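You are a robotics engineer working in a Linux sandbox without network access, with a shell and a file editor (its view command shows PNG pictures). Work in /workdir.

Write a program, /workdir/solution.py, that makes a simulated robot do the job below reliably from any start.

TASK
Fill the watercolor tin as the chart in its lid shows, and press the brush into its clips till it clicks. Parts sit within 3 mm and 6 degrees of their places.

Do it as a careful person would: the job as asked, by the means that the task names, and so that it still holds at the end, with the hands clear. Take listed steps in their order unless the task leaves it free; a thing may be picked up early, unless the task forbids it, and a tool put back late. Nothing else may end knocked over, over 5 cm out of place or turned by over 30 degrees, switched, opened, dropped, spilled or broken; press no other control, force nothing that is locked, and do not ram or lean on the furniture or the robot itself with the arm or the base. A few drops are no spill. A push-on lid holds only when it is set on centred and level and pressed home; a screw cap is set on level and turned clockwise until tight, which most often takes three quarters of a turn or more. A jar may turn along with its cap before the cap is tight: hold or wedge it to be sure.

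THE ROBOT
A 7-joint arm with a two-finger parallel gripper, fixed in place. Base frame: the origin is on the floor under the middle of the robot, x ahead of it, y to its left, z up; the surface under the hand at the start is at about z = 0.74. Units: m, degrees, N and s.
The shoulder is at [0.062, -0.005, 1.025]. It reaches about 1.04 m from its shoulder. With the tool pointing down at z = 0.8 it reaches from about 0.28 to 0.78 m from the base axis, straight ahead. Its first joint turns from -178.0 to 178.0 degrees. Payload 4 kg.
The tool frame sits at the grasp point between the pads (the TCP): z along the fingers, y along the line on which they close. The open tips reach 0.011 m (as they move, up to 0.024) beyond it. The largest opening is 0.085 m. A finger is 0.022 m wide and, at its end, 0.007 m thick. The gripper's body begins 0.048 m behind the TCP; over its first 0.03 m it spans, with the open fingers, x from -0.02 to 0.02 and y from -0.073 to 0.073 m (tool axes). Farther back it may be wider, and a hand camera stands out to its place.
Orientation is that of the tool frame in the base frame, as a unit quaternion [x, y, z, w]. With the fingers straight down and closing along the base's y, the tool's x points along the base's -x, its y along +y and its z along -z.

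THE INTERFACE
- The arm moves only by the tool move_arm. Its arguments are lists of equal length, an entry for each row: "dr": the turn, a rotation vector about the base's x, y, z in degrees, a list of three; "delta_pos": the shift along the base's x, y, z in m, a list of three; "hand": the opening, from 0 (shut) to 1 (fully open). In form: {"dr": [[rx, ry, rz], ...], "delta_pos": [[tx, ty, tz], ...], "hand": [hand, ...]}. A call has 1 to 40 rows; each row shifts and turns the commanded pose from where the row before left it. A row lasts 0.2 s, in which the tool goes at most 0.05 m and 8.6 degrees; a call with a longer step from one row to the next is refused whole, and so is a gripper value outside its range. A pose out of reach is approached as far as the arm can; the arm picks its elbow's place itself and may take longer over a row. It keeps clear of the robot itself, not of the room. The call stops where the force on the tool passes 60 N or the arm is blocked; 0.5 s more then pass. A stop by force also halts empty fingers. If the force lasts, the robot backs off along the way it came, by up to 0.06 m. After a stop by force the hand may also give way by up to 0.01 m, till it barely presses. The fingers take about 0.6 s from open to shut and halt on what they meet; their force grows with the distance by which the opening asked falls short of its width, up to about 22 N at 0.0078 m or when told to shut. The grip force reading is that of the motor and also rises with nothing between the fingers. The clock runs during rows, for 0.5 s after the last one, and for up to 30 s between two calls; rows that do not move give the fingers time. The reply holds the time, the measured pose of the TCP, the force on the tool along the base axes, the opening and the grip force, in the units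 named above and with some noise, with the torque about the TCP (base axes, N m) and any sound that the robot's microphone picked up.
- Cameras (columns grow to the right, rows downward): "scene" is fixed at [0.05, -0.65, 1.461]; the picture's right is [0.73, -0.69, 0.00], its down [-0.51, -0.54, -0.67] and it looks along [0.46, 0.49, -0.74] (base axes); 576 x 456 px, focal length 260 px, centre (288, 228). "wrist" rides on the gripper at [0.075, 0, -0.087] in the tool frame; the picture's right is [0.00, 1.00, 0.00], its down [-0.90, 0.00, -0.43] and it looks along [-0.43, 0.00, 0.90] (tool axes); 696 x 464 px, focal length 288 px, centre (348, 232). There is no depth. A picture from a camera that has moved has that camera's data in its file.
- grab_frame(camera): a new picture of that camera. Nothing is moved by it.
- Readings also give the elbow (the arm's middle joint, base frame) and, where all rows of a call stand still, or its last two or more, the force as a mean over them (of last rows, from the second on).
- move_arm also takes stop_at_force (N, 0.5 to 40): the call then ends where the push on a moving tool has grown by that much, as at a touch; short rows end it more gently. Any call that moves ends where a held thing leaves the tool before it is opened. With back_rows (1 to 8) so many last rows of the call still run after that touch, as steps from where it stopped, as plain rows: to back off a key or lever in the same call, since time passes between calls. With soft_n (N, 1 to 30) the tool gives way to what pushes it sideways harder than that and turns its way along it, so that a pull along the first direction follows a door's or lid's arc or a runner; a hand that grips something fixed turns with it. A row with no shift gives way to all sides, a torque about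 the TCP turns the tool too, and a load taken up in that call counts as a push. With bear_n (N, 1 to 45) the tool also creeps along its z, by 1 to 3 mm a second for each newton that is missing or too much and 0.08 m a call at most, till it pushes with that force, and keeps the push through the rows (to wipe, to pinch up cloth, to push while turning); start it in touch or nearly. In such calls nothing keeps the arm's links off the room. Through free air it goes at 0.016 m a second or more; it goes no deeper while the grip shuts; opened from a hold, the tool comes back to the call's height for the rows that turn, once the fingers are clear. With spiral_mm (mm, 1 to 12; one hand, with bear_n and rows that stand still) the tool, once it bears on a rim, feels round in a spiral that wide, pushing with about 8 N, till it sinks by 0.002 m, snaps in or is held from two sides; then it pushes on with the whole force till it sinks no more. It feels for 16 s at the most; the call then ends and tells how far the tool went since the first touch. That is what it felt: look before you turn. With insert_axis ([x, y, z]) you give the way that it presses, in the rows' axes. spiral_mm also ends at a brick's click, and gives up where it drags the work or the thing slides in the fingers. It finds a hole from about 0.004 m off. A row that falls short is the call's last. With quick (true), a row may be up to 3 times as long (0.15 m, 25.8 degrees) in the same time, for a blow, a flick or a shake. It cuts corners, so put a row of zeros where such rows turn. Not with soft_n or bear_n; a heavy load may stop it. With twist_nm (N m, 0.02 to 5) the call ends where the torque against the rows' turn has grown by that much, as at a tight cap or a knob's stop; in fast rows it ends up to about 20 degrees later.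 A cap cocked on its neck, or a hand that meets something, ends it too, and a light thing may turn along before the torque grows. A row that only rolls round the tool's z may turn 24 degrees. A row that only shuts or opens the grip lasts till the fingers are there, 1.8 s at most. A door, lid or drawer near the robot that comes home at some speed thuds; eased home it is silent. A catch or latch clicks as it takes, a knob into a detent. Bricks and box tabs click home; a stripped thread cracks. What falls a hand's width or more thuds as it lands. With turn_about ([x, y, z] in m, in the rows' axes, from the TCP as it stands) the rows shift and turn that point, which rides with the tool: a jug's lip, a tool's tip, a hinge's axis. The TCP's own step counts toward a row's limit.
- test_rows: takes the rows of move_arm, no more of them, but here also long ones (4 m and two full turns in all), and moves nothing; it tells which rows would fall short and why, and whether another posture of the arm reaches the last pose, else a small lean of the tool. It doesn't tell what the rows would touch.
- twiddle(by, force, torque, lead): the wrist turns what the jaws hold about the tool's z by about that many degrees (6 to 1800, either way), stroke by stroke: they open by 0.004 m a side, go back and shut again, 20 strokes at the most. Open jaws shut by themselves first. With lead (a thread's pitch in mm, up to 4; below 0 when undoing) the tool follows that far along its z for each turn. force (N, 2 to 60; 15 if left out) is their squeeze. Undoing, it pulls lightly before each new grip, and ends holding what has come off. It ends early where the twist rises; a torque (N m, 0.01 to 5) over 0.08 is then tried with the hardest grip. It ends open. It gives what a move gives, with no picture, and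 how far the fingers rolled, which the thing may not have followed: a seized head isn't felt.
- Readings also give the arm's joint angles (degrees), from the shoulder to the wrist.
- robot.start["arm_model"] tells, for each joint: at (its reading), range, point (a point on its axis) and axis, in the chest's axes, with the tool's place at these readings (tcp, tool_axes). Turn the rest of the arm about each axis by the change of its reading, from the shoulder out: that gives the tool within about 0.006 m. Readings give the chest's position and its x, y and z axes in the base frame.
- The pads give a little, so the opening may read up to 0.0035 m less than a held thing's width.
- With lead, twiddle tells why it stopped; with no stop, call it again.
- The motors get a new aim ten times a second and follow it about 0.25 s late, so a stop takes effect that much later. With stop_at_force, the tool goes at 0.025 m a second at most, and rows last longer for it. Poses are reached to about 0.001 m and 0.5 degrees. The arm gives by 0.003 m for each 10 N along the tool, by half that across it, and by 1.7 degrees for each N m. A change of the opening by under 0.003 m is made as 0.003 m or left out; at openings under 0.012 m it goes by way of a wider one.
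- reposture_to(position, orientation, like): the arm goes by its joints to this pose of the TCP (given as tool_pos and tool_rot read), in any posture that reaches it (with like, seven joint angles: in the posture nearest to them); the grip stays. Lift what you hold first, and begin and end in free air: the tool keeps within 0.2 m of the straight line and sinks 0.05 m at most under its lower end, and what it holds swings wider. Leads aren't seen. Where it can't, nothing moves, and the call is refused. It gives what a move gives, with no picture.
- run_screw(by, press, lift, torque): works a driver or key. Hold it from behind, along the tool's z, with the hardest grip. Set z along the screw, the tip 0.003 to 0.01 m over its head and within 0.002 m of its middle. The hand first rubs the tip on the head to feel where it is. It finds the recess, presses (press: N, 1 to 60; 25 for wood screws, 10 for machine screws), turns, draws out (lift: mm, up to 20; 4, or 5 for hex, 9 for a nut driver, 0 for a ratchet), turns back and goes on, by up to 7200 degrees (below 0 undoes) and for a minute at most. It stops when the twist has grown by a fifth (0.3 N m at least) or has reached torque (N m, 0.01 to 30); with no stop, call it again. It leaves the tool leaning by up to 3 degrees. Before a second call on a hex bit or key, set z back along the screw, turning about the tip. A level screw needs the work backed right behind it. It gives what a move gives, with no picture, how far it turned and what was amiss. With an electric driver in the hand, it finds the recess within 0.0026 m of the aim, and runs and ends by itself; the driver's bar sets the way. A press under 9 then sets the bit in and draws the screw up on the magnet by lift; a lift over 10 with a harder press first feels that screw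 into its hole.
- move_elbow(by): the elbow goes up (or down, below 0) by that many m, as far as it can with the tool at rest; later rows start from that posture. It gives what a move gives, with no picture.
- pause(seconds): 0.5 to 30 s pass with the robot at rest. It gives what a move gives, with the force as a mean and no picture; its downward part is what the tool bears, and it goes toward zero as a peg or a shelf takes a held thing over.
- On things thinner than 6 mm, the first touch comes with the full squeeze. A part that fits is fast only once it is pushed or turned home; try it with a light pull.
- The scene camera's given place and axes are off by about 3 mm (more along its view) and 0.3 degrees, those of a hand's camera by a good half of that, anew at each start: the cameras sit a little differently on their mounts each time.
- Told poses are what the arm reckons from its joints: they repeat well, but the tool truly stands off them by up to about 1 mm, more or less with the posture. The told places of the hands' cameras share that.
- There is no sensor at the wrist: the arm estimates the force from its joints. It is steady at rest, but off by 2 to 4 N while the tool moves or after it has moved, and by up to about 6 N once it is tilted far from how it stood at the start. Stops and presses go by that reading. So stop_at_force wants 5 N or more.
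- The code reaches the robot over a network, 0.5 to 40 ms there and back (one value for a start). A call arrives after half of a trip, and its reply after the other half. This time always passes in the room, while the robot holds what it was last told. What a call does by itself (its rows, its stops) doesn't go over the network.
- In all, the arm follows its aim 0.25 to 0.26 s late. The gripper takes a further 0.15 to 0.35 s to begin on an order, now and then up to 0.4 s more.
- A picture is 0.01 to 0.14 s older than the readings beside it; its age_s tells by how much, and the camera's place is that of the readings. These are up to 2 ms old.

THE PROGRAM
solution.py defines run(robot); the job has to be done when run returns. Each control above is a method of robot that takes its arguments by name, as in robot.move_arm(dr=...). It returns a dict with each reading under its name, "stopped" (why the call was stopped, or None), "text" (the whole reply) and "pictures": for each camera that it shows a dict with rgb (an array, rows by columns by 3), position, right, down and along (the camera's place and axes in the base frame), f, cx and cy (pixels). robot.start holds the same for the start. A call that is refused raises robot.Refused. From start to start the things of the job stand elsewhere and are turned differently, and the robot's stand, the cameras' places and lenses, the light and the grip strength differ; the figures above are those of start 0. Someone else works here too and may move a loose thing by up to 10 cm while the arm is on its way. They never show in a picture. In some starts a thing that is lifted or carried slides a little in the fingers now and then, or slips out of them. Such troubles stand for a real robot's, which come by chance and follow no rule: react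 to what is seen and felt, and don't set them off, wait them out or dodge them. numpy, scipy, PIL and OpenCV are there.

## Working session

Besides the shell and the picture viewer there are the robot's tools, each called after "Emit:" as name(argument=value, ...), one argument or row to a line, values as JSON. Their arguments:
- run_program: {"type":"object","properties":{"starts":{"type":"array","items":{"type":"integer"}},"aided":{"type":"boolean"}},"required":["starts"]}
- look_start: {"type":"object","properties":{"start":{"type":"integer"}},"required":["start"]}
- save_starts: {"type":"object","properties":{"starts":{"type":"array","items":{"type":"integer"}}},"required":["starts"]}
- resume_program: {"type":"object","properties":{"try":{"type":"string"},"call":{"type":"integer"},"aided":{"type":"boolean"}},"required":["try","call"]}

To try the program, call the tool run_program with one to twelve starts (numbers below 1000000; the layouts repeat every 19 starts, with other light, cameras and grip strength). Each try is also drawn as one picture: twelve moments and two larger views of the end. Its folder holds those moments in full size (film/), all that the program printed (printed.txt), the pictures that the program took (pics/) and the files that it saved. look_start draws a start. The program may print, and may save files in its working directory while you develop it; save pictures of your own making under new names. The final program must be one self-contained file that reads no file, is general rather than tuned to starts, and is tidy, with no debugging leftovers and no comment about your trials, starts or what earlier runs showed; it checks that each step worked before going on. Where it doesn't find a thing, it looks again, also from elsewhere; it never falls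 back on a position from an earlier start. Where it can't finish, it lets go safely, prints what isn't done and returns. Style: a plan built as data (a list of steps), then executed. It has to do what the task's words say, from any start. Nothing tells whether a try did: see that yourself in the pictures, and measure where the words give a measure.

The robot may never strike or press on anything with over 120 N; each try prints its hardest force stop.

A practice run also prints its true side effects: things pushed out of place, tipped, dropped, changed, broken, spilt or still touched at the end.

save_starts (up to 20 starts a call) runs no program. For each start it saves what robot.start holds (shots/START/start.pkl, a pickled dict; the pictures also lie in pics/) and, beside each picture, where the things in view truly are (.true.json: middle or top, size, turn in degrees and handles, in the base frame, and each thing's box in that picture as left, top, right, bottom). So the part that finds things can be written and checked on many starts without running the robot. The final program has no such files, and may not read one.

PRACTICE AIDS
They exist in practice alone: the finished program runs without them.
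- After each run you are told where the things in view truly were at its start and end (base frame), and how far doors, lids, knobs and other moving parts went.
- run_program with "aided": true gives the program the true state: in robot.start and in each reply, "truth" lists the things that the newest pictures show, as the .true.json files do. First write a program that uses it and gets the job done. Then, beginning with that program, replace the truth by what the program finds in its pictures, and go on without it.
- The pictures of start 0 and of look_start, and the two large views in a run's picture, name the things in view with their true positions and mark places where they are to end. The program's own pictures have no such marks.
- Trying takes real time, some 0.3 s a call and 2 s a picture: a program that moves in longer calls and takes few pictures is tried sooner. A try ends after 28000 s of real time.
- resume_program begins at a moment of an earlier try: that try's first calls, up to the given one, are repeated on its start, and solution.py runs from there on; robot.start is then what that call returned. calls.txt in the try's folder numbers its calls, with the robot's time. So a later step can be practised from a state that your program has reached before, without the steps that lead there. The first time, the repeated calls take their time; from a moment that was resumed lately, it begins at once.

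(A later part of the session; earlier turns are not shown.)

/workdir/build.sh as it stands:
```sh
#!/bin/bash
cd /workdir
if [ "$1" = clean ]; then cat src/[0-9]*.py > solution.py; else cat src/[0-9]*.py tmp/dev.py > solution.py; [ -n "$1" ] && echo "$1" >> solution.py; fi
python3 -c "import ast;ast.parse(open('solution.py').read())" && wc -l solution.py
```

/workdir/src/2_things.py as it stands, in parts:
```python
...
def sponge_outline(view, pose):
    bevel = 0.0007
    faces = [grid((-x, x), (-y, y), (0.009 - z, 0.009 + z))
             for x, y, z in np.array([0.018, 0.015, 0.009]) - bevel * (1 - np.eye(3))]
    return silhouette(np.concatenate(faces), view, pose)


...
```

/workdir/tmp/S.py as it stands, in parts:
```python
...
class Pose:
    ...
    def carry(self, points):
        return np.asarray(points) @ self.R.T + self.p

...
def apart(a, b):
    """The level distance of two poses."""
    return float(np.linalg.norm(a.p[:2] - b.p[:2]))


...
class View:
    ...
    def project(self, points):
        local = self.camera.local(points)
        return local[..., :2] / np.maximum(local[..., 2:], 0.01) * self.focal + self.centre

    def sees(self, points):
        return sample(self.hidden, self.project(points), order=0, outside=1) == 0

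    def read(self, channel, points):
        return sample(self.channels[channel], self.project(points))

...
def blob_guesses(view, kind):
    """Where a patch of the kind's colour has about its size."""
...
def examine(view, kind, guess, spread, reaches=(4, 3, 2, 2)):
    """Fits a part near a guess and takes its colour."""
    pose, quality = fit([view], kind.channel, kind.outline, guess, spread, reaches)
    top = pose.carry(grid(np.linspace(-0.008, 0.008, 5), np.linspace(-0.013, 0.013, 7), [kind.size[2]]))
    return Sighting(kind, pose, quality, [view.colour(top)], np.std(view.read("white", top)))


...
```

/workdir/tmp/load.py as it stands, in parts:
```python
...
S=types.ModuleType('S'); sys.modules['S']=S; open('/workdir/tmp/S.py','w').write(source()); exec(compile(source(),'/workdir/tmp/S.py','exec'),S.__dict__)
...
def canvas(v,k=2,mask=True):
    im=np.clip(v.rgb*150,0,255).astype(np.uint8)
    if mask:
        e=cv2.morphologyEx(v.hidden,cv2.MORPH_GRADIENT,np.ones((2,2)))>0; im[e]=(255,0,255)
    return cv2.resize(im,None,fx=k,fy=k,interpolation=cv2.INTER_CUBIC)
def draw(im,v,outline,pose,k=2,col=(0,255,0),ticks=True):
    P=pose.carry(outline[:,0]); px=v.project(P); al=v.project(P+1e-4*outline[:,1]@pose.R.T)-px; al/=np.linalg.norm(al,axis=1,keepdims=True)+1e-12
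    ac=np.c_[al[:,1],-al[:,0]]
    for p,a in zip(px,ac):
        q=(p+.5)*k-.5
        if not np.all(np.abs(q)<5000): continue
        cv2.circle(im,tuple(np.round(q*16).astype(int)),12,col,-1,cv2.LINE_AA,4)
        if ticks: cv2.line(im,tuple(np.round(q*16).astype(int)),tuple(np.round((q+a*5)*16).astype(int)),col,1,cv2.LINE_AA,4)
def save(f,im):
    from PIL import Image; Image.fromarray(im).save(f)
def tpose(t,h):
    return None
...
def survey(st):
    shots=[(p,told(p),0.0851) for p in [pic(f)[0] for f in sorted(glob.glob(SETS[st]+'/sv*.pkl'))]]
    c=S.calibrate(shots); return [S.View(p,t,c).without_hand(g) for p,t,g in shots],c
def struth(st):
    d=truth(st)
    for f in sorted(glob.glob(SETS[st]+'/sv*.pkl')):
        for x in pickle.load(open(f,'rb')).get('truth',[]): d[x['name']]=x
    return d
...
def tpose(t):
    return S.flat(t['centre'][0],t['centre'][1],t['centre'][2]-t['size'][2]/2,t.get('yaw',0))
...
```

```bash
cd /workdir && cat src/5_*.py src/6_*.py
```

```text
# ---------------------------------------------------------------- the arm

SHOULDER = np.array([0.062, -0.005, 1.025])
WRIST_LENGTH = 0.3095
WRIST_REACH = 0.716
TWIST_LIMIT = 150
TOUCH_N = 6


def hand_turn(yaw, pitch=0.0, roll=0.0):
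    """Fingers down and the camera's side toward `yaw`; a pitch swings the fingers to that side."""
    return turn(yaw, -pitch, 180 + roll)


def to_polar(pose):
    """Radius, bearing and height about the shoulder, the hand's twist, and its lean as two angles."""
    x, y, _ = pose.p - SHOULDER
    bearing = math.degrees(math.atan2(y, x))
    axes = turn(-bearing) @ pose.R
    lean = least_turn(-UP, axes[:, 2])
    twist = Pose(R=lean.as_matrix().T @ axes).yaw
    return np.r_[math.hypot(x, y), bearing, pose.p[2], twist, lean.as_rotvec(degrees=True)[:2]]


def from_polar(polar):
    radius, bearing, z, twist, *lean = polar
    place = SHOULDER * (1, 1, 0) + turn(bearing) @ (radius, 0.0, z)
    lean = Rotation.from_rotvec([*lean, 0.0], degrees=True).as_matrix()
    return Pose(place, turn(bearing) @ lean @ hand_turn(twist))


def reachable(tool):
    wrist = tool.p - WRIST_LENGTH * tool.R[:, 2]
    return np.linalg.norm(wrist - SHOULDER) <= WRIST_REACH and abs(to_polar(tool)[3]) <= TWIST_LIMIT


def in_rows(pose_at, stride):
    """Cuts a path, given as a function from 0 to 1, into rows that are short enough."""
    for count in itertools.count(1):
        poses = [pose_at(k / count) for k in range(count + 1)]
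        if all(np.linalg.norm(b.p - a.p) <= stride and np.linalg.norm(a.turn_to(b)) <= 8
               for a, b in zip(poses, poses[1:])):
            return poses[1:]


def swing(stops, stride):
    """The rows that swing the tool round the shoulder through some polar poses."""
    return [pose for a, b in zip(stops, stops[1:])
            for pose in in_rows(lambda share: from_polar(a + share * (b - a)), stride)]


def between(a, b, share):
    spin = Rotation.from_rotvec(share * a.turn_to(b), degrees=True).as_matrix()
    return Pose(a.p + share * (b.p - a.p), spin @ a.R)


class Arm:
    """Moves the tool, and keeps track of the pose that it was last told to take."""

    def __init__(self, robot):
        self.robot = robot
        self._read(robot.start)
        self.aim = self.pose
        self.opening = min(self.gap, FULL_OPENING)

    def _read(self, reply):
        self.pose = Pose(reply["tool_pos"], Rotation.from_quat(reply["tool_rot"]).as_matrix())
        self.gap = reply["finger_gap"]
        self.push = reply["force"][2]
        self.joints = reply["joint angles"]
        self.stopped = reply["stopped"]
        self.heard = str(reply.get("heard", ""))

    def _send(self, poses, **options):
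        for first in range(0, len(poses), 40):
            path = [self.aim] + poses[first:first + 40]
            rows = list(zip(path, path[1:]))
            self._read(self.robot.move_arm(
                dr=[a.turn_to(b).tolist() for a, b in rows],
                delta_pos=[(b.p - a.p).tolist() for a, b in rows],
                hand=[self.opening / FULL_OPENING] * len(rows), **options))
            self.aim = self.pose if self.stopped else path[-1]
            if self.stopped:
                break

    def polar(self):
        polar, last_joint = to_polar(self.aim), self.joints[6]
        polar[3] = last_joint + wrap(polar[3] - last_joint)
        return polar

    def follow(self, poses):
        """Goes through free air."""
        self._send(poses + poses[-1:])
        if self.stopped:
            raise Setback(f"the arm was stopped: {self.stopped}")
        if np.linalg.norm(self.pose.p - self.aim.p) > 0.008 or np.linalg.norm(self.pose.turn_to(self.aim)) > 4:
            self.aim = self.pose
            raise Setback("the arm fell short")

    def line(self, goal, stride=0.025):
        self.follow(in_rows(lambda share: between(self.aim, goal, share), stride))

    def rise(self, height):
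        self.line(self.aim.shifted(UP * height))

    def settle(self, goal, tolerance=0.0003):
        """Goes to a pose close by, and trims away what the arm is off."""
        self.line(goal)
        for _ in range(5):
            shift, spin = goal.p - self.pose.p, self.pose.turn_to(goal)
            if np.linalg.norm(shift[:2]) < tolerance and abs(shift[2]) < 0.0007 and np.linalg.norm(spin) < 0.7:
                break
            trim = Rotation.from_rotvec(0.6 * spin, degrees=True).as_matrix()
            self.follow([Pose(self.aim.p + 0.55 * shift, trim @ self.aim.R)])
            self.aim = goal

    def lower(self, z):
        """Goes down to a height, or till it touches something. Tells how far above it ended."""
        start = self.aim
        goal = start.shifted(UP * (z - start.p[2]))
        self._send(in_rows(lambda share: between(start, goal, share), 0.004), stop_at_force=TOUCH_N)
        return self.pose.p[2] - z

    def press(self, depth):
        """Bears down on what it touches; the arm gives, so the force grows with the depth."""
        self._send([self.aim.shifted(-UP * depth)])

    def grip(self, opening):
        self.opening = min(max(opening, 0.0), FULL_OPENING)
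        self._send([self.aim])

    def picture(self):
        return self.robot.grab_frame(camera="wrist")["pictures"]["wrist"], self.pose, self.gap


# ---------------------------------------------------------------- the plan

@dataclass(eq=False)
class Step:
    """One part and the place in the tin where it belongs."""
    name: str
    kind: Kind
    place: Pose
    swatch: np.ndarray = None


def build_plan(chart):
    """The chart shows the tray as it lies in the lid: its far row is the row at the hinge."""
    plan = []
    for ((x, y), swatch), number in zip(zip(SWATCHES, chart), itertools.cycle(range(1, 7))):
        row, row_y = ("hinge", ROW_Y) if y > LID_Y else ("front", -ROW_Y)
        plan.append(Step(f"pan {number} of the {row} row", PAN, Pose((x, row_y, FLOOR_Z)), swatch))
    return plan + [Step("the sponge", SPONGE, Pose((END_X, -ROW_Y, FLOOR_Z))),
                   Step("the cup", CUP, Pose((END_X, ROW_Y, FLOOR_Z))),
                   Step("the brush", BRUSH, Pose((BRUSH_X, 0.0, CLIP_Z)))]


# ---------------------------------------------------------------- what lies on the table

SAFE_RADIUS = 0.58
CARRY_Z = 0.033
ARM_POINTS = np.concatenate([grid((0.06, 0.10), (-0.045, 0.0, 0.045), (-0.13, -0.075))] + [
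    circle(0, 0, z, 0.047, 8)[:, 0] for z in np.linspace(-0.31, -0.10, 6)])


@functools.lru_cache
def hand_points(gap):
    blocks = [grid(np.linspace(x0, x1, 7), np.linspace(y0, y1, 3), np.linspace(z0, z1, 4))
              for x0, x1, y0, y1, z0, z1 in hand_blocks(gap)]
    return np.concatenate(blocks + [ARM_POINTS])


@dataclass
class Grasp:
    """A way to take a part: turns in degrees, lengths in metres."""
    side: float     # from the part's x to the camera's side of the hand
    pitch: float
    roll: float
    slide: float    # off the part's middle, along the pads
    higher: float
    margin: float   # between each open pad and the part

    def width(self, kind):
        if kind is CUP:
            return kind.size[1]
        return float(np.abs(turn(self.side)[:, 1]) @ kind.size)

    def opening(self, kind):
        return round(self.width(kind) + 2 * self.margin, 3)

    def fits_tin(self, kind):
        """Whether the part can go straight into its place when it is held so."""
        square = kind is CUP or self.side % 180 == 0
        return square and abs(self.pitch) <= 10 and (kind is BRUSH or self.roll == 0)

    def cost(self, kind):
        skew = 0 if kind is CUP else abs(wrap(self.side, 90))
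        return (10 * (not self.fits_tin(kind)) + 0.12 * abs(self.pitch) + 0.25 * abs(self.roll) + 0.2 * skew
                + (0.3 * abs(self.slide) + 0.5 * self.higher - 0.4 * self.margin) / MM)

    def tool(self, seen):
        kind, width = seen.kind, self.width(seen.kind)
        axes = hand_turn(seen.pose.yaw + self.side, self.pitch, self.roll)
        if kind is BRUSH:
            hold = np.array([self.slide, 0.0, tip_reach(width) - kind.size[2] / 2 + kind.tips_at - self.higher])
            return Pose(seen.middle - axes @ hold, axes)
        hold = axes @ (self.slide, 0.0, tip_reach(width) - 0.005)
        sink = max(-(grid((-0.011, 0.011), (-gap / 2 - 0.007, gap / 2 + 0.007), [tip_reach(gap)]) @ axes[2]).min()
                   for gap in (width, self.opening(kind)))
        tips = kind.tips_at if abs(self.pitch) <= 10 and self.roll == 0 else 0.003
        z = seen.middle[2] - kind.size[2] / 2 + tips + self.higher + sink
        return Pose((*(seen.middle - hold)[:2], z), axes)


def grasps(kind):
    if kind is BRUSH:
        turns = itertools.product((0, 180), (0, 6, -6), (0, 8, -8, 16, -16, 24, -24, 32, -32))
    else:
        sides = range(0, 360, 15) if kind is CUP else [
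            side + skew for side in (0, 90, 180, 270) for skew in (0, 10, -10, 20, -20)]
        turns = itertools.product(sides, (0, 5, -5, 10, -10, *range(16, 62, 5)), (0, 6, -6, 12, -12))
    return [Grasp(*angles, slide, higher, margin) for angles in turns for slide in (0, 0.005, -0.005)
            for higher in (0, 0.003) for margin in (0.006, 0.0035)]


class Table:
    """What has been seen on the table, and where that leaves room for the hand."""

    def __init__(self, tin, card, plan):
        self.tin, self.card = tin, card
        self.open_steps = list(plan)
        self.seated = []
        self.loose = []

    def note(self, sightings):
        """Takes in new sightings; a part that lies where it lay keeps its earlier colours."""
        for seen in sightings:
            for old in self.loose:
                if old.kind is seen.kind and apart(old.pose, seen.pose) < 0.012:
                    seen.colours += old.colours
            self.loose = [old for old in self.loose if apart(old.pose, seen.pose) > 0.02] + [seen]

    def forget(self, seen):
        self.loose = [other for other in self.loose if other is not seen]

    def part_for(self, step):
        """The loose part that belongs to a step, if one has been seen."""
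        parts = [seen for seen in self.loose if seen.kind is step.kind]
        if step.kind is not PAN or not parts:
            return max(parts, key=lambda seen: seen.quality, default=None)
        steps, limit = [other for other in self.open_steps if other.kind is PAN], 0.35
        costs = np.array([[min(mismatch(seen.colour, other.swatch), limit) for seen in parts] for other in steps])
        for row, column in zip(*linear_sum_assignment(costs)):
            if steps[row] is step and costs[row, column] < limit:
                return parts[column]
        return None

    def seated_boxes(self):
        return [Box(self.tin @ step.place, step.kind.size) for step in self.seated]

    def obstacles(self, near, without=None):
        boxes = tin_blocks(self.tin) + self.seated_boxes()
        for seen in self.loose:
            if seen is not without:
                boxes.append(Box(seen.pose, (0.18, 0.03, 0.01)) if seen.kind is BRUSH else seen.box)
        return [box for box in boxes if box.distance(near) < 0.2]

    def card_room(self, points):
        cells = MAP_PLANE.local(points)[..., :2].reshape(-1, 2) / MAP_PITCH + (np.array(MAP_SIZE) - 1) / 2
        return float(sample(self.card, cells, outside=1.0).min())

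    def room(self, tool, gap, boxes):
        """How far the hand stays from the boxes and, with a wide margin, from the card."""
        points = tool.carry(hand_points(gap))
        low = points[points[:, 2] < TABLE_Z + 0.045]
        return min([box.distance(low).min() for box in boxes if len(low)] + [self.card_room(points) - 0.012])

    def choose_grasp(self, seen):
        """The plainest grasp that the arm reaches with room to spare, else the roomiest one."""
        kind, boxes = seen.kind, self.obstacles(seen.middle, without=seen)
        bearing = to_polar(seen.pose)[1]

        def cost(grasp):
            return grasp.cost(kind) + 0.008 * abs(wrap(seen.pose.yaw + grasp.side - bearing))

        best, best_room = None, -0.001
        for grasp in sorted(grasps(kind), key=cost):
            tool = grasp.tool(seen)
            if reachable(tool) and (kind is not BRUSH or self.placings(self.open_steps[-1], held_by(tool, seen))):
                room = self.room(tool, grasp.opening(kind), boxes)
                if room >= 0.002:
                    return grasp
                if room > best_room:
                    best, best_room = grasp, room
        if best is None:
            raise Setback("the hand finds no room at it")
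        return best

    def placings(self, step, held):
        """The ways round in which the held part can go into its place, the handiest first."""
        ways = []
        for flip in (0,) if step.kind is BRUSH else (0, 180):
            place = step.place @ flat(0, 0, 0, flip)
            tool = self.tin @ place @ held.inverse()
            square = abs(held.R[1, 1]) > 0.97 and tool.tilt < 16 and abs(held.p[0]) < 0.013
            if (square or step.kind is BRUSH) and reachable(tool) and self.card_room(tool.carry(ARM_POINTS)) > 0.012:
                ways.append((abs(to_polar(tool)[3]), place))
        return [place for _, place in sorted(ways, key=lambda way: way[0])]

    def free_spot(self, tool, held):
        """The tool's pose for setting the held part down, level and within easy reach."""
        polar, spots = to_polar(tool), []
        for radius, bearing in itertools.product(np.arange(0.36, 0.69, 0.02), range(-48, 49, 3)):
            part = from_polar(np.r_[radius, bearing, polar[2:]]) @ held
            spot = flat(part.p[0], part.p[1], TABLE_Z, part.yaw)
            goal, boxes = spot @ held.inverse(), self.obstacles(spot.p)
            if abs(spot.p[1]) < 0.39 and reachable(goal) and self.card_room(spot.p) > 0.12:
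                room = min([box.distance(spot.p) - 0.035 for box in boxes] + [self.room(goal, 0.056, boxes)])
                spots.append((min(room, 0.015) * 40 - apart(goal, tool), goal))
        if not spots:
            raise Setback("there is no room to set it down")
        return max(spots, key=lambda spot: spot[0])[1]

    def route(self, start, goal, stride):
        """Swings straight to the goal where that keeps clear of the card, else draws the hand in first."""
        end = to_polar(goal)
        path = swing([start, end], stride)
        reach = np.r_[ARM_POINTS, grid([-0.09, 0.0], [-0.075, 0.075], [0.0])]
        room = [self.card_room(pose.carry(reach)) for pose in [from_polar(start)] + path]
        stretch = max(np.linalg.norm(pose.carry((0, 0, -WRIST_LENGTH)) - SHOULDER) for pose in path)
        if min(room) >= min(0.04, room[0], room[-1]) - 0.003 and stretch < WRIST_REACH + 0.008:
            return path
        z = max(start[2], end[2]) + 0.02
        inner = [np.array([min(stop[0], SAFE_RADIUS), stop[1], z, stop[3], 0.0, 0.0]) for stop in (start, end)]
        return swing([start, *inner, end], stride)


def held_by(tool, seen):
    """The part's pose in the tool's frame once the jaws have squared and centred it."""
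    axes = turn(tool.yaw) if seen.kind is CUP else seen.pose.R
    axes, middle = tool.R.T @ axes, tool.local(seen.middle) * (1, 0, 1)
    across = axes[:, np.abs(axes[1, :2]).argmax()]
    axes = least_turn(across, (0.0, np.sign(across[1]), 0.0)).as_matrix() @ axes
    return Pose(middle - axes[:, 2] * seen.kind.size[2] / 2, axes)
```

```bash
cd /workdir && cat src/7_*.py tmp/dev.py tmp/load.py tmp/ed.py
```

```text
# ---------------------------------------------------------------- doing the job

HOVER = 0.07
ATTEMPTS = 6
NUDGES = [(0, 0), (0, 0), (1.2, 0), (-1.2, 0), (0, 1.2), (0, -1.2)]
SURVEY = ([(0.46, bearing, 5) for bearing in (48, 16, -16, -48)]
          + [(0.56, bearing, 22) for bearing in (-44, -15, 15, 44)]
          + [(0.62, bearing, 42) for bearing in (48, 24, 0, -24, -48)])


def lookout(radius, bearing, pitch, height=0.33):
    """The tool's pose that puts the camera at a place above the table."""
    axes = hand_turn(bearing, pitch)
    camera = from_polar((radius, bearing, TABLE_Z + height, 0.0, 0.0, 0.0))
    return Pose(camera.p - axes @ CAMERA_MOUNT.p, axes)


def lookouts_at(point):
    """Poses from which the camera sees a point and its surroundings."""
    radius, bearing = to_polar(Pose(point))[:2]
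    stand = float(np.clip(radius - 0.03, 0.4, 0.62))
    pitch = float(np.clip(14 + math.degrees(math.atan2(radius - stand, 0.27)), 0, 45))
    return [lookout(stand, bearing + side, pitch, 0.27) for side in (0, 12, -12)]


class Job:
    def __init__(self, robot):
        self.arm = Arm(robot)
        self.calibration = self.table = None
        self.held = None        # the held part's pose in the tool's frame

    # -- looking

    def look(self):
        picture, tool, _ = self.arm.picture()
        return View(picture, tool, self.calibration)

    def travel(self, goal):
        stride = 0.045 if self.held is None else 0.025
        self.arm.follow(self.table.route(self.arm.polar(), goal, stride))

    def survey(self):
        """Finds the tin, the chart, the card and the loose parts, and makes the plan."""
        self.arm.grip(FULL_OPENING)
        shots = []
        for height in (0.33, 0.37):
            for stop in SURVEY:
                self.arm.follow(swing([self.arm.polar(), to_polar(lookout(*stop, height))], 0.045))
                shots.append(self.arm.picture())
            self.calibration = calibrate(shots)
            views = [View(picture, tool, self.calibration).without_hand(gap) for picture, tool, gap in shots]
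            brightness = table_map(views)
            tin, quality = find_tin(views, brightness)
            chart = read_chart(views, tin)
            if quality > 0.45 and chart is not None:
                plan = build_plan(chart)
                self.table = Table(flat(*tin.p[:2], TABLE_Z, tin.yaw), find_card(brightness, tin), plan)
                for view in views:
                    self.observe(view)
                return plan
        raise Setback("the tin and its chart are not to be seen")

    def observe(self, view, on_tin=False):
        """Notes the loose parts in a view; on the tin it looks only if asked to."""
        table = self.table

        def wanted(point):
            if tin_box(table.tin).distance(point) < 0:
                return on_tin and all(box.distance(point) > 0.003 for box in table.seated_boxes())
            return table.card_room(point) > 0.01 and to_polar(Pose(point))[0] < 1.0

        table.note(find_parts(view, wanted, tin_box(table.tin)))

    def search(self, step, around):
        """Looks for a step's part, first where it was last, then all over the table."""
        self.arm.grip(FULL_OPENING)
        nearby = [] if around is None else lookouts_at(around)
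        for pose in nearby + [lookout(*stop) for stop in SURVEY]:
            self.travel(pose)
            self.observe(self.look().without_hand(self.arm.gap), on_tin=True)
            if self.table.part_for(step) is not None:
                return
        raise Setback("it is not to be found")

    def measure_tin(self, view, extra=()):
        """The tin as this very view shows it, so that the camera's errors cancel."""
        view.without_hand(self.arm.gap)
        for box in [*self.table.seated_boxes(), *extra]:
            view.hide(box.corners(0.001))
        tin, quality = fit([view], "white", tin_outline, self.table.tin, (3, 3, 1, 0.3, 0.3, 1), (8, 5, 3, 2, 2))
        if quality < 0.35:
            raise Setback("the tin is not where it was")
        return tin

    def measure_held(self, view, kind):
        """Looks how the part sits between the pads, where it may have slid."""
        spread = np.r_[np.abs(self.held.R.T) @ (3, 0.3, 2), np.abs(self.held.R.T) @ (0.4, 4, 0.8)]
        sightings = []
        for shift, pitch in [(0, 0), (3, 0), (-3, 0), (6, 0), (-6, 0), (0, 10), (0, -10)]:
            pivot = Pose(self.held.carry((0, 0, kind.size[2] / 2)))
            guess = view.tool @ pivot @ Pose((shift * MM, 0, 0), turn(pitch=pitch)) @ pivot.inverse() @ self.held
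            sightings.append(examine(view, kind, guess, spread, (6, 4, 3, 2)))
        best = max(sightings, key=lambda seen: seen.quality + 0.08 * (seen is sightings[0]))
        if best.quality > 0.3:
            self.held = view.tool.inverse() @ best.pose

    # -- handling

    def approach(self, step):
        """Brings the open hand over the step's part, and makes sure that it lies there."""
        table, around = self.table, self.last_place
        for _ in range(5):
            if table.part_for(step) is None:
                self.search(step, around)
            seen = table.part_for(step)
            grasp, around = table.choose_grasp(seen), seen.middle
            self.arm.opening = max(grasp.opening(step.kind), 0.056)
            self.travel(grasp.tool(seen).shifted(UP * HOVER))
            self.observe(self.look().without_hand(self.arm.gap), on_tin=tin_box(table.tin).distance(around) < 0.01)
            table.forget(seen)
            fresh = table.part_for(step)
            if fresh is not None and apart(fresh.pose, seen.pose) < 0.01:
                return fresh
        raise Setback("it does not stay where it is seen")

    def pick(self, step):
        arm, kind = self.arm, step.kind
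        seen = self.approach(step)
        grasp = self.table.choose_grasp(seen)
        tool, self.last_place = grasp.tool(seen), seen.middle
        arm.opening = grasp.opening(kind)
        self.travel(tool.shifted(UP * HOVER))
        arm.settle(tool.shifted(UP * 0.025), 0.0006)
        if arm.lower(tool.p[2]) > 0.003:
            raise Setback("a finger came down on something")
        held = held_by(arm.pose, seen)
        width = float(np.abs(held.R[1]) @ kind.size)
        arm.grip(width - kind.squeeze)
        self.table.forget(seen)
        if kind.squeeze >= width and arm.gap < width - 0.005:
            raise Setback("the jaws closed on nothing")
        self.held = held
        arm.rise(max(TABLE_Z + CARRY_Z - seen.pose.p[2], 0.02))

    def release(self, kind):
        arm = self.arm
        width = max(arm.gap, float(np.abs(self.held.R[1]) @ kind.size))
        self.last_place, self.held = (arm.pose @ self.held).p, None
        arm.grip(width + 0.007)
        arm.rise(HOVER)

    def set_aside(self, step):
        """Sets the held part down where it can be taken again from straight above."""
        self.travel(self.table.free_spot(self.arm.aim, self.held).shifted(UP * CARRY_Z))
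        self.measure_held(self.look(), step.kind)
        part = self.arm.pose @ self.held
        spot = flat(part.p[0], part.p[1], TABLE_Z, part.yaw)
        goal = spot @ self.held.inverse()
        self.arm.line(goal.shifted(UP * 0.02))
        self.arm.lower(goal.p[2] - 0.0005)
        self.release(step.kind)
        self.table.note([Sighting(step.kind, spot, colours=[step.swatch] if step.kind is PAN else [])])

    def insert(self, step):
        """Lowers the held part into its place. Tells whether it went in."""
        arm, table, lift = self.arm, self.table, UP * (CARRY_Z - step.place.p[2])
        place = table.placings(step, self.held)[0]
        self.travel((table.tin @ place @ self.held.inverse()).shifted(lift))
        for x, y in NUDGES:
            view = self.look()
            self.measure_held(view, step.kind)
            if not table.placings(step, self.held):
                return False
            tin = self.measure_tin(view, [Box(view.tool @ self.held, step.kind.size)])
            goal = tin @ place @ Pose((x * MM, y * MM, 0)) @ self.held.inverse()
            arm.settle(goal.shifted(lift))
            if arm.lower(goal.p[2]) < 0.004:
                return True
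            arm.line(goal.shifted(lift))
        return False

    def press_till_click(self, most_n):
        rest = self.arm.push
        for _ in range(14):
            if "snap" in self.arm.heard or "click" in self.arm.heard:
                return True
            if self.arm.push - rest > most_n or self.arm.stopped and "force" not in self.arm.stopped:
                break
            self.arm.press(0.0015)
        return False

    def click_in(self, step):
        """Presses the held brush home; if it slides in the grip, the shut fingers press on top of it."""
        arm, seat = self.arm, self.arm.aim
        clicked = self.press_till_click(16)
        arm.press(arm.aim.p[2] - seat.p[2])
        top = (arm.pose @ self.held).p[2] + BRUSH.size[2]
        self.release(BRUSH)
        if not clicked:
            arm.grip(0.0)
            arm.line(seat.shifted(UP * 0.025))
            arm.lower(top + tip_reach(0.0) - 0.002)
            clicked = self.press_till_click(30)
            arm.line(seat.shifted(UP * HOVER))
        return clicked

    def in_place(self, step, view):
        """Whether the view shows the step's part down in its place."""
        kind, guess = step.kind, self.table.tin @ step.place
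        tin = self.measure_tin(copy.deepcopy(view), [Box(guess, kind.size)])
        seen = examine(view.without_hand(self.arm.gap), kind, tin @ step.place, (2, 2, 3, 4, 4, 4))
        off = (tin @ step.place).inverse() @ seen.pose
        self.last_off = (seen, off)
        middle = off.carry((0, 0, kind.size[2] / 2)) - (0, 0, kind.size[2] / 2)
        square = kind is CUP or abs(off.yaw) < 5
        return seen.quality > 0.35 and np.linalg.norm(middle) < 0.0028 and off.tilt < 6 and square

    def attempt(self, step):
        for _ in range(3):
            self.pick(step)
            if self.table.placings(step, self.held) and self.insert(step):
                break
            self.set_aside(step)
        else:
            raise Setback("it does not go into its place")
        if step.kind is not BRUSH:
            self.release(step.kind)
        elif not self.click_in(step):
            raise Setback("it does not click")
        if not self.in_place(step, self.look()):
            raise Setback("it does not sit in its place")

    def recover(self, step):
        """Leaves the hand empty and clear of the table, whatever went wrong."""
        arm = self.arm
        if self.held is not None:
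            self.last_place = (arm.pose @ self.held).p
            if arm.gap > 0.004:
                arm.lower(arm.pose.p[2] - (self.last_place[2] - TABLE_Z))
        self.held = None
        arm.grip(arm.gap + 0.007)
        arm.rise(max(TABLE_Z + 0.1 - arm.pose.p[2], 0.0))

    def carry_out(self, step):
        """Does a step, beginning again after each setback. Gives what stood in its way, if anything."""
        self.last_place, trouble = None, None
        for _ in range(ATTEMPTS):
            try:
                self.attempt(step)
            except Setback as setback:
                trouble = str(setback)
                self.recover(step)
            else:
                self.table.open_steps.remove(step)
                self.table.seated.append(step)
                return None
        return trouble


def run(robot):
    job = Job(robot)
    plan = job.survey()
    for step in plan:
        trouble = job.carry_out(step)
        if trouble:
            print(f"Not done: {step.name}; {trouble}.")
    job.travel(lookouts_at(job.table.tin.p)[0])


# ================= DEV
import pickle as _pk, time as _tm, traceback as _tb
np.set_printoptions(suppress=True, linewidth=200)
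_D = dict(truth={}, n=0, call=0, t=0, step=None, rec=[])
def log(*a):
    with open('log.txt', 'a') as f: print(f"[{_D['call']} t{_D['t']:.0f} p{_D['n']}]", *a, file=f)
class _Spy:
    def __init__(s, r): s.r = r; s.start = r.start; s.Refused = r.Refused
    def __getattr__(s, name):
        def call(**kw):
            o = getattr(s.r, name)(**kw); _D['call'] += 1; _D['t'] = o.get('t', _D['t'])
            if name == 'grab_frame':
                _D['n'] += 1; _D['now'] = {x['name']: x for x in o.get('truth', [])}; _D['truth'].update(_D['now']); _D['pic'] = o['pictures']['wrist']
            else:
                j = o.get('joint angles')
                if o.get('stopped') or o.get('heard'): log('   ', name, 'STOP', o.get('stopped'), o.get('heard'), o.get('force'), o.get('tool_pos'))
                if j and (abs(j[2]) > 80 or abs(j[4]) > 100 or o['elbow'][2] < 1.03 or j[5] < 0 or abs(j[6]) > 165): log('    joints', j, o['elbow'])
                with open('moves.txt', 'a') as f: print(_D['call'], o.get('t'), len(kw.get('dr', [])), o.get('tool_pos'), j, o.get('finger_gap'), o.get('grasp_force'), o.get('force'), file=f)
            return o
        return call
_NAMES = [n + ' watercolor pan' for n in 'white yellow orange red pink purple blue teal green brown grey black'.split()] + ['yellow lifting sponge', 'small mixing cup', 'watercolor brush']
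def _tr(): 
    t = _D.get('now', {}).get(_D['name']); return t and (t['centre'], t.get('yaw'), t.get('tilt'))
def _fmt(P): return f"{np.round(P.p * 1000, 1)} {np.round(Rotation.from_matrix(P.R).as_euler('ZYX', degrees=True), 1)}"
def _keep(tag, job, **kw):
    pic = dict(_D['pic']); pic['rgb'] = cv2.imencode('.png', np.asarray(pic['rgb']))[1] if _SAVE else None
    _D['rec'].append(dict(tag=tag, n=_D['n'], name=_D['name'], pic=pic, tool=(job.arm.pose.p, job.arm.pose.R), gap=job.arm.gap, truth=_D.get('now'), tin=(job.table.tin.p, job.table.tin.R), seated=[_D['plan'].index(s) for s in job.table.seated], **kw))
_SAVE = True
def _wrap(cls, name):
    def deco(f):
        old = getattr(cls, name); setattr(cls, name, lambda self, *a, **k: f(old, self, *a, **k))
    return deco
@_wrap(Job, 'survey')
def _(old, self):
    plan = old(self); _D['plan'] = plan; c = self.calibration; _D['cal'] = (c.correction.p, c.correction.R, c.grey); _D['chart'] = [s.swatch for s in plan]
    log('survey tin', _fmt(self.table.tin), 'cal', _fmt(c.correction), c.grey, 'loose', len(self.table.loose), 'missing', [_NAMES[i] for i, s in enumerate(plan) if self.table.part_for(s) is None])
    return [s for i, s in enumerate(plan) if _ONLY is None or i in _ONLY]
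@_wrap(Job, 'attempt')
def _(old, self, step):
    _D['name'] = _NAMES[_D['plan'].index(step)]; log('==', _D['name'])
    try: return old(self, step)
    except Setback as e: log('  SETBACK', e); raise
@_wrap(Job, 'search')
def _(old, self, step, around):
    log('  SEARCH', around); return old(self, step, around)
@_wrap(Job, 'observe')
def _(old, self, view, **k):
    old(self, view, **k)
    if _D.get('name'): _keep('observe', self)
@_wrap(Job, 'approach')
def _(old, self, step):
    s = old(self, step); log('  seen', np.round(s.middle * 1000, 1), round(s.pose.yaw, 1), 'q', round(s.quality, 2), 'truth', _tr(), 'mis', step.kind is PAN and round(mismatch(s.colours[0], step.swatch), 2)); return s
@_wrap(Table, 'choose_grasp')
def _(old, self, seen):
    t = _tm.process_time(); g = old(self, seen); log('  grasp', list(vars(g).values()), 'r', round(to_polar(seen.pose)[0], 3), 'room', round(1000 * self.room(g.tool(seen), g.opening(seen.kind), self.obstacles(seen.middle, seen)), 1), 'cpu', round(_tm.process_time() - t, 1)); return g
@_wrap(Job, 'measure_held')
def _(old, self, view, kind):
    a = self.held; _keep('held', self, held=(a.p, a.R)); r = old(self, view, kind)
    log('  held change', _fmt(a.inverse() @ self.held), 'gap', self.arm.gap, 'mid', np.round((view.tool @ self.held).carry((0, 0, kind.size[2] / 2)) * 1000, 1), 'truth', _tr()); return r
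@_wrap(Job, 'set_aside')
def _(old, self, step):
    log('  ASIDE'); return old(self, step)
@_wrap(Arm, 'lower')
def _(old, self, z):
    a = self.aim; r = old(self, z); log('  lower', round(r * 1000, 1), 'drift', np.round((self.pose.p - a.p)[:2] * 1000, 1), 'F', self.push); return r
@_wrap(Job, 'in_place')
def _(old, self, step, view):
    _D['name'] = _NAMES[_D['plan'].index(step)]; _keep('check', self); r = old(self, step, view); seen, off = self.last_off; log('  in_place', r, _fmt(off), 'q', round(seen.quality, 2), 'truth', _tr()); return r
_run = run
_ONLY = None
def run(robot):
    try: _run(_Spy(robot))
    except Exception: log(_tb.format_exc()); print('EXC', _tb.format_exc()[-300:])
    log('END cpu', _tm.process_time())
    _pk.dump(dict(rec=_D['rec'], cal=_D.get('cal'), chart=_D.get('chart')), open('rec.pkl', 'wb'))
import glob,pickle,json,numpy as np,cv2
def source(): return ''.join(open(f).read() for f in sorted(glob.glob('/workdir/src/[0-9]*.py')))
import sys,types
S=types.ModuleType('S'); sys.modules['S']=S; open('/workdir/tmp/S.py','w').write(source()); exec(compile(source(),'/workdir/tmp/S.py','exec'),S.__dict__)
def pic(f):
    o=pickle.load(open(f,'rb')); return o['pictures']['wrist'],o.get('gap',o.get('finger_gap',0.0852))
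def truth(st):
    d={}
    for cam in ['scene','wrist']:
        for x in json.load(open(f'/workdir/shots/{st}/pics/000_{cam}.true.json'))['things']: d[x['name']]=x
    return d
def canvas(v,k=2,mask=True):
    im=np.clip(v.rgb*150,0,255).astype(np.uint8)
    if mask:
        e=cv2.morphologyEx(v.hidden,cv2.MORPH_GRADIENT,np.ones((2,2)))>0; im[e]=(255,0,255)
    return cv2.resize(im,None,fx=k,fy=k,interpolation=cv2.INTER_CUBIC)
def draw(im,v,outline,pose,k=2,col=(0,255,0),ticks=True):
    P=pose.carry(outline[:,0]); px=v.project(P); al=v.project(P+1e-4*outline[:,1]@pose.R.T)-px; al/=np.linalg.norm(al,axis=1,keepdims=True)+1e-12
    ac=np.c_[al[:,1],-al[:,0]]
    for p,a in zip(px,ac):
        q=(p+.5)*k-.5
        if not np.all(np.abs(q)<5000): continue
        cv2.circle(im,tuple(np.round(q*16).astype(int)),12,col,-1,cv2.LINE_AA,4)
        if ticks: cv2.line(im,tuple(np.round(q*16).astype(int)),tuple(np.round((q+a*5)*16).astype(int)),col,1,cv2.LINE_AA,4)
def save(f,im):
    from PIL import Image; Image.fromarray(im).save(f)
def tpose(t,h):
    return None
SETS={int(r.split('start')[1]):r for r in sorted(glob.glob('/workdir/runs/00[46]_start*'))}
def told(p): 
    R=S.Rotation.from_matrix(np.c_[p['right'],p['down'],p['along']]).as_matrix(); return S.Pose(p['position'],R)@S.CAMERA_MOUNT.inverse()
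def survey(st):
    shots=[(p,told(p),0.0851) for p in [pic(f)[0] for f in sorted(glob.glob(SETS[st]+'/sv*.pkl'))]]
    c=S.calibrate(shots); return [S.View(p,t,c).without_hand(g) for p,t,g in shots],c
def struth(st):
    d=truth(st)
    for f in sorted(glob.glob(SETS[st]+'/sv*.pkl')):
        for x in pickle.load(open(f,'rb')).get('truth',[]): d[x['name']]=x
    return d
np.set_printoptions(suppress=True,linewidth=200)

def kind_of(n): return S.PAN if n.endswith('pan') else S.SPONGE if 'sponge' in n else S.CUP if 'cup' in n else S.BRUSH if 'brush' in n and 'rest' not in n else None
def recs(run):
    d=pickle.load(open(f'/workdir/runs/{run}/rec.pkl','rb')); cal=S.Calibration(S.Pose(*d['cal'][:2]),d['cal'][2])
    for r in d['rec']: r['cal']=cal; r['chart']=d['chart']; r['run']=run
    return d['rec']
def rview(r):
    p=dict(r['pic']); p['rgb']=cv2.imdecode(p['rgb'],1); return S.View(p,S.Pose(*r['tool']),r['cal'])
def tpose(t):
    return S.flat(t['centre'][0],t['centre'][1],t['centre'][2]-t['size'][2]/2,t.get('yaw',0))
NAMES=[n + ' watercolor pan' for n in 'white yellow orange red pink purple blue teal green brown grey black'.split()] + ['yellow lifting sponge', 'small mixing cup', 'watercolor brush']
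def sub(f,*pairs):
    f='/workdir/src/'+f; s=open(f).read()
    for a,b in pairs:
        assert a in s,(f,a); s=s.replace(a,b)
    open(f,'w').write(s)
def cut(f,a,b,new):
    f='/workdir/src/'+f; s=open(f).read(); i=s.index(a); j=s.index(b,i) if b else len(s)
    open(f,'w').write(s[:i]+new+s[j:])
```

```bash
cd /workdir && cat tmp/t14.py && python3 - <<'E'
import pickle,numpy as np
np.set_printoptions(suppress=True,linewidth=200,precision=2)
d=pickle.load(open('tmp/col.pkl','rb'))
print(len(d))
import collections
for tag,i,c,chart,rim,dist in d:
    if '009' in str(tag) : print(tag,i,np.array(c),np.array(chart[i]),np.array(rim),round(dist,2))
E
```

```text
from load import *
import sys
C=[]; n_ok=0; Z=[]
def views():
    for run in sys.argv[1:]:
        if run=='old':
            for st in SETS:
                vs,c=survey(st); T=struth(st); m=S.table_map(vs); tin,q=S.find_tin(vs,m); ch=S.read_chart(vs,tin)
                for i,v in enumerate(vs): yield (st,i),v,T,tin,ch
        else:
            for r in recs(run):
                if r['tag']=='observe' and r['truth']: yield (run,r['n']),rview(r).without_hand(r['gap']),r['truth'],S.Pose(*r['tin']),r['chart']
for tag,v,T,tin,ch in views():
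    T={n:t for n,t in T.items() if kind_of(n)}
    al=S.find_parts(v,lambda p:S.tin_box(tin).distance(p)>0 and (p[0]<.76 or any(np.hypot(*(p[:2]-t['centre'][:2]))<.04 for t in T.values())),None); got=set()
    for s in al:
        n=min(T,key=lambda n:np.hypot(*(s.pose.p[:2]-T[n]['centre'][:2]))); t=T[n]; e=(s.pose.p[:2]-t['centre'][:2])*1000; k=s.kind
        ey=S.wrap(s.pose.yaw-t.get('yaw',0),k.symmetry) if k.symmetry else 0
        if kind_of(n) is k and np.hypot(*e)<4 and abs(ey)<8:
            got.add(n); n_ok+=1
            if k is S.PAN:
                o=S.rectangle(0,0,.015,.0245,.0365,10); rim=np.percentile(np.array([S.sample(v.rgb[...,c],v.project(s.pose.carry(o[:,0]))) for c in range(3)]),70,axis=1)
                C.append((tag,NAMES.index(n),s.colour,ch[:12],rim,np.linalg.norm(v.camera.p-s.pose.p)))
        else: print(tag,'BAD',k.name,n,np.round(e),round(ey),round(s.quality,2),round(s.mottle,2),np.round(s.colour,2))
    mid,w=v.ground()
    for n,t in T.items():
        P=tpose(t)
        if n not in got and S.tin_box(tin).distance(P.p*[1,1,0])>0 and v.sees(S.Box(P,kind_of(n).size).corners(.008)).all() and np.linalg.norm(P.p[:2]-mid[:2])<w/2-.03: print(tag,'MISS',n,np.round(v.project(P.p)),np.round(v.camera.local(P.p)[2],2))
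print(n_ok); pickle.dump(C,open('col.pkl','wb'))
243
('009_start0', 14) 6 [0.58 0.79 1.45] [0.29 0.64 1.49] [1.66 2.05 2.34] 0.22
('009_start0', 14) 8 [0.56 1.08 0.57] [0.42 1.11 0.46] [1.65 2.06 2.2 ] 0.29
('009_start0', 14) 0 [1.53 1.69 1.79] [1.6  1.82 2.  ] [1.64 1.85 1.97] 0.2
('009_start0', 14) 7 [0.38 1.38 1.42] [0.32 1.34 1.39] [1.63 2.06 2.3 ] 0.3
('009_start0', 17) 1 [1.54 1.24 0.06] [1.65 1.49 0.89] [1.65 1.78 1.75] 0.2
('009_start0', 20) 2 [1.4  0.63 0.01] [1.65 0.94 0.43] [1.65 1.9  2.03] 0.21
('009_start0', 22) 10 [0.87 0.91 0.97] [1.03 1.11 1.21] [1.55 1.74 1.88] 0.18
('009_start0', 22) 2 [1.5  0.71 0.02] [1.65 0.94 0.43] [1.65 1.86 1.99] 0.2
('009_start0', 25) 11 [0.51 0.47 0.44] [0.33 0.25 0.24] [1.66 2.03 2.24] 0.21
('009_start0', 25) 3 [1.32 0.23 0.01] [1.49 0.23 0.  ] [1.65 1.9  2.07] 0.2
('009_start0', 26) 3 [1.65 0.61 0.46] [1.49 0.23 0.  ] [1.66 2.01 2.25] 0.27
('009_start0', 26) 11 [0.39 0.33 0.32] [0.33 0.25 0.24] [1.65 2.06 2.32] 0.29
('009_start0', 27) 11 [0.53 0.47 0.46] [0.33 0.25 0.24] [1.66 2.07 2.32] 0.21
('009_start0', 27) 3 [1.37 0.23 0.01] [1.49 0.23 0.  ] [1.66 1.93 2.08] 0.2
('009_start0', 30) 4 [1.48 0.95 1.23] [1.6  1.14 1.47] [1.65 1.81 1.99] 0.21
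('009_start0', 33) 5 [0.79 0.56 1.11] [0.78 0.45 1.26] [1.66 2.03 2.28] 0.2
('009_start0', 33) 8 [0.43 1.08 0.45] [0.42 1.11 0.46] [1.66 1.99 2.14] 0.21
('009_start0', 33) 6 [0.26 0.67 1.55] [0.29 0.64 1.49] [1.65 2.06 2.38] 0.25
('009_start0', 36) 6 [0.31 0.48 1.03] [0.29 0.64 1.49] [1.57 1.8  2.02] 0.2
('009_start0', 39) 7 [0.38 1.05 1.06] [0.32 1.34 1.39] [1.62 1.94 2.11] 0.2
('009_start0', 42) 8 [0.29 0.66 0.27] [0.42 1.11 0.46] [1.57 1.8  1.91] 0.2
('009_start0', 45) 9 [0.62 0.33 0.11] [0.95 0.49 0.1 ] [1.53 1.71 1.83] 0.2
('009_start0', 45) 11 [0.5  0.45 0.43] [0.33 0.25 0.24] [1.64 1.92 2.12] 0.23
('009_start0', 48) 10 [0.85 0.87 0.93] [1.03 1.11 1.21] [1.65 1.88 2.05] 0.2
('009_start0', 51) 11 [0.4  0.34 0.32] [0.33 0.25 0.24] [1.66 1.93 2.1 ] 0.2
```

```bash
cd /workdir && ./build.sh && ls runs
```

```text
1295 solution.py
002_start1
003_start0
004_start0
004_start1
005_start0
006_start12
006_start16
006_start2
006_start4
006_start7
006_start9
008_start4
009_start0
```

```bash
cd /workdir && grep -E "in_place|==" runs/009_start0/log.txt | cut -c1-170 | head -40; ls runs/009_start0 runs/009_start0/film
```

```text
[27 t28 p13] == white watercolor pan
[48 t62 p16]   in_place True [ 0.  -0.2  2. ] [ 0.2 -3.2 -0.1] q 0.82 truth ([0.621, 0.085, 0.753], 93.0, 0)
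[48 t62 p16] == yellow watercolor pan
[64 t84 p19]   in_place True [-0.7 -0.3  2.3] [ 0.1 -0.5  0.1] q 1.0 truth ([0.621, 0.05, 0.753], 92.0, 0)
[64 t84 p19] == orange watercolor pan
[94 t128 p24]   in_place True [ 0.  -0.2  2. ] [ 0.3  1.3 -0.1] q 1.0 truth ([0.623, 0.015, 0.753], 93.0, 0)
[94 t128 p24] == red watercolor pan
[116 t156 p29]   in_place True [-0.3  0.3  1.9] [ 0.   2.4 -0. ] q 1.0 truth ([0.625, -0.02, 0.753], 93.0, 0)
[116 t156 p29] == pink watercolor pan
[140 t191 p32]   in_place True [-0.4 -0.1  2.3] [0.3 2.9 0.1] q 1.0 truth ([0.626, -0.055, 0.753], 93.0, 0)
[140 t191 p32] == purple watercolor pan
[161 t216 p35]   in_place True [0.2 0.4 2.2] [-0.1  2.   0.3] q 1.0 truth ([0.628, -0.09, 0.753], -88.0, 0)
[161 t216 p35] == blue watercolor pan
[182 t244 p38]   in_place True [-0.2 -0.3  2.4] [-0.  -1.7 -0.1] q 1.0 truth ([0.538, 0.082, 0.753], 92.0, 0)
[182 t244 p38] == teal watercolor pan
[201 t267 p41]   in_place True [-0.5 -0.4  2.4] [-0.1 -1.7  0. ] q 1.0 truth ([0.539, 0.047, 0.753], 92.0, 0)
[201 t267 p41] == green watercolor pan
[217 t290 p44]   in_place True [ 0.1 -0.4  2.1] [ 0.3  2.1 -0. ] q 1.0 truth ([0.541, 0.011, 0.753], -87.0, 0)
[217 t290 p44] == brown watercolor pan
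[234 t311 p47]   in_place True [ 0.1 -0.1  1.7] [0.1 1.6 0. ] q 1.0 truth ([0.543, -0.024, 0.753], -87.0, 0)
[234 t311 p47] == grey watercolor pan
[250 t331 p50]   in_place True [ 0.4 -0.3  2.3] [-0.1  1.3  0.1] q 1.0 truth ([0.544, -0.058, 0.753], -88.0, 0)
[250 t331 p50] == black watercolor pan
[271 t359 p53]   in_place True [-0.1  0.4  1.8] [-0.   2.3 -0. ] q 1.0 truth ([0.546, -0.093, 0.753], 92.0, 0)
[271 t359 p53] == yellow lifting sponge
[287 t384 p56]   in_place True [-0.  -0.5  2.5] [ 0.2 -0.4  0.1] q 0.74 truth ([0.548, -0.148, 0.754], -87.0, 0)
[287 t384 p56] == small mixing cup
[304 t406 p59]   in_place True [0.1 0.4 0.4] [0.  1.3 0.6] q 0.94 truth ([0.63, -0.144, 0.754], -138.0, 0)
[304 t406 p59] == watercolor brush
[349 t451 p61] == watercolor brush
[396 t499 p64] == watercolor brush
[446 t550 p67] == watercolor brush
[499 t604 p70] == watercolor brush
[551 t656 p73] == watercolor brush
runs/009_start0:
calls.txt
film
film.png
log.txt
moves.txt
pics
printed.txt
rec.pkl
solution.py

runs/009_start0/film:
00_0s.png
01_38s.png
02_62s.png
03_95s.png
04_121s.png
05_172s.png
06_220s.png
07_309s.png
08_384s.png
09_525s.png
10_616s.png
11_709s.png
```

```bash
cd /workdir/tmp && cat > t15.py <<'E'
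from load import *
vs,c=survey(1); T=struth(1); t=T['yellow lifting sponge']; P=tpose(t); print(t)
ims=[]
for i,v in enumerate(vs):
    if not v.sees(P.p[None]).all(): continue
    G=S.blob_guesses(v,S.SPONGE); G=[g for g in G if S.apart(g,P)<.03]
    print(i,len(G),[round(S.examine(v,S.SPONGE,g,(3,3,.7,.5,.5,8)).quality,2) for g in G], v.read('yellow',P.carry([[0,0,.018]])))
    im=canvas(v,5); draw(im,v,S.sponge_outline(v,P),P,5,ticks=False); x,y=(v.project(P.p)*5).astype(int)
    y2=np.clip(v.channels['yellow']*300+50,0,255).astype(np.uint8); y2=cv2.cvtColor(cv2.resize(y2,None,fx=5,fy=5),cv2.COLOR_GRAY2RGB)
    ims.append(np.vstack([np.pad(a,((200,200),(200,200),(0,0)))[y:y+400,x:x+400] for a in (im,y2)]))
save('o.png',np.hstack(ims[:4]))
E
python3 t15.py
```

```text
{'name': 'yellow lifting sponge', 'centre': [0.739, 0.218, 0.749], 'size': [0.036, 0.03, 0.018], 'yaw': 115.0, 'tilt': 0, 'foot_top_z': [0.74, 0.758]}
5 6 [0.11, 0.08, 0.32, 0.11, 0.06, 0.21] [0.]
6 0 [] [0.20492546]
7 6 [0.12, 0.14, 0.14, 0.07, 0.12, 0.16] [0.20569001]
```

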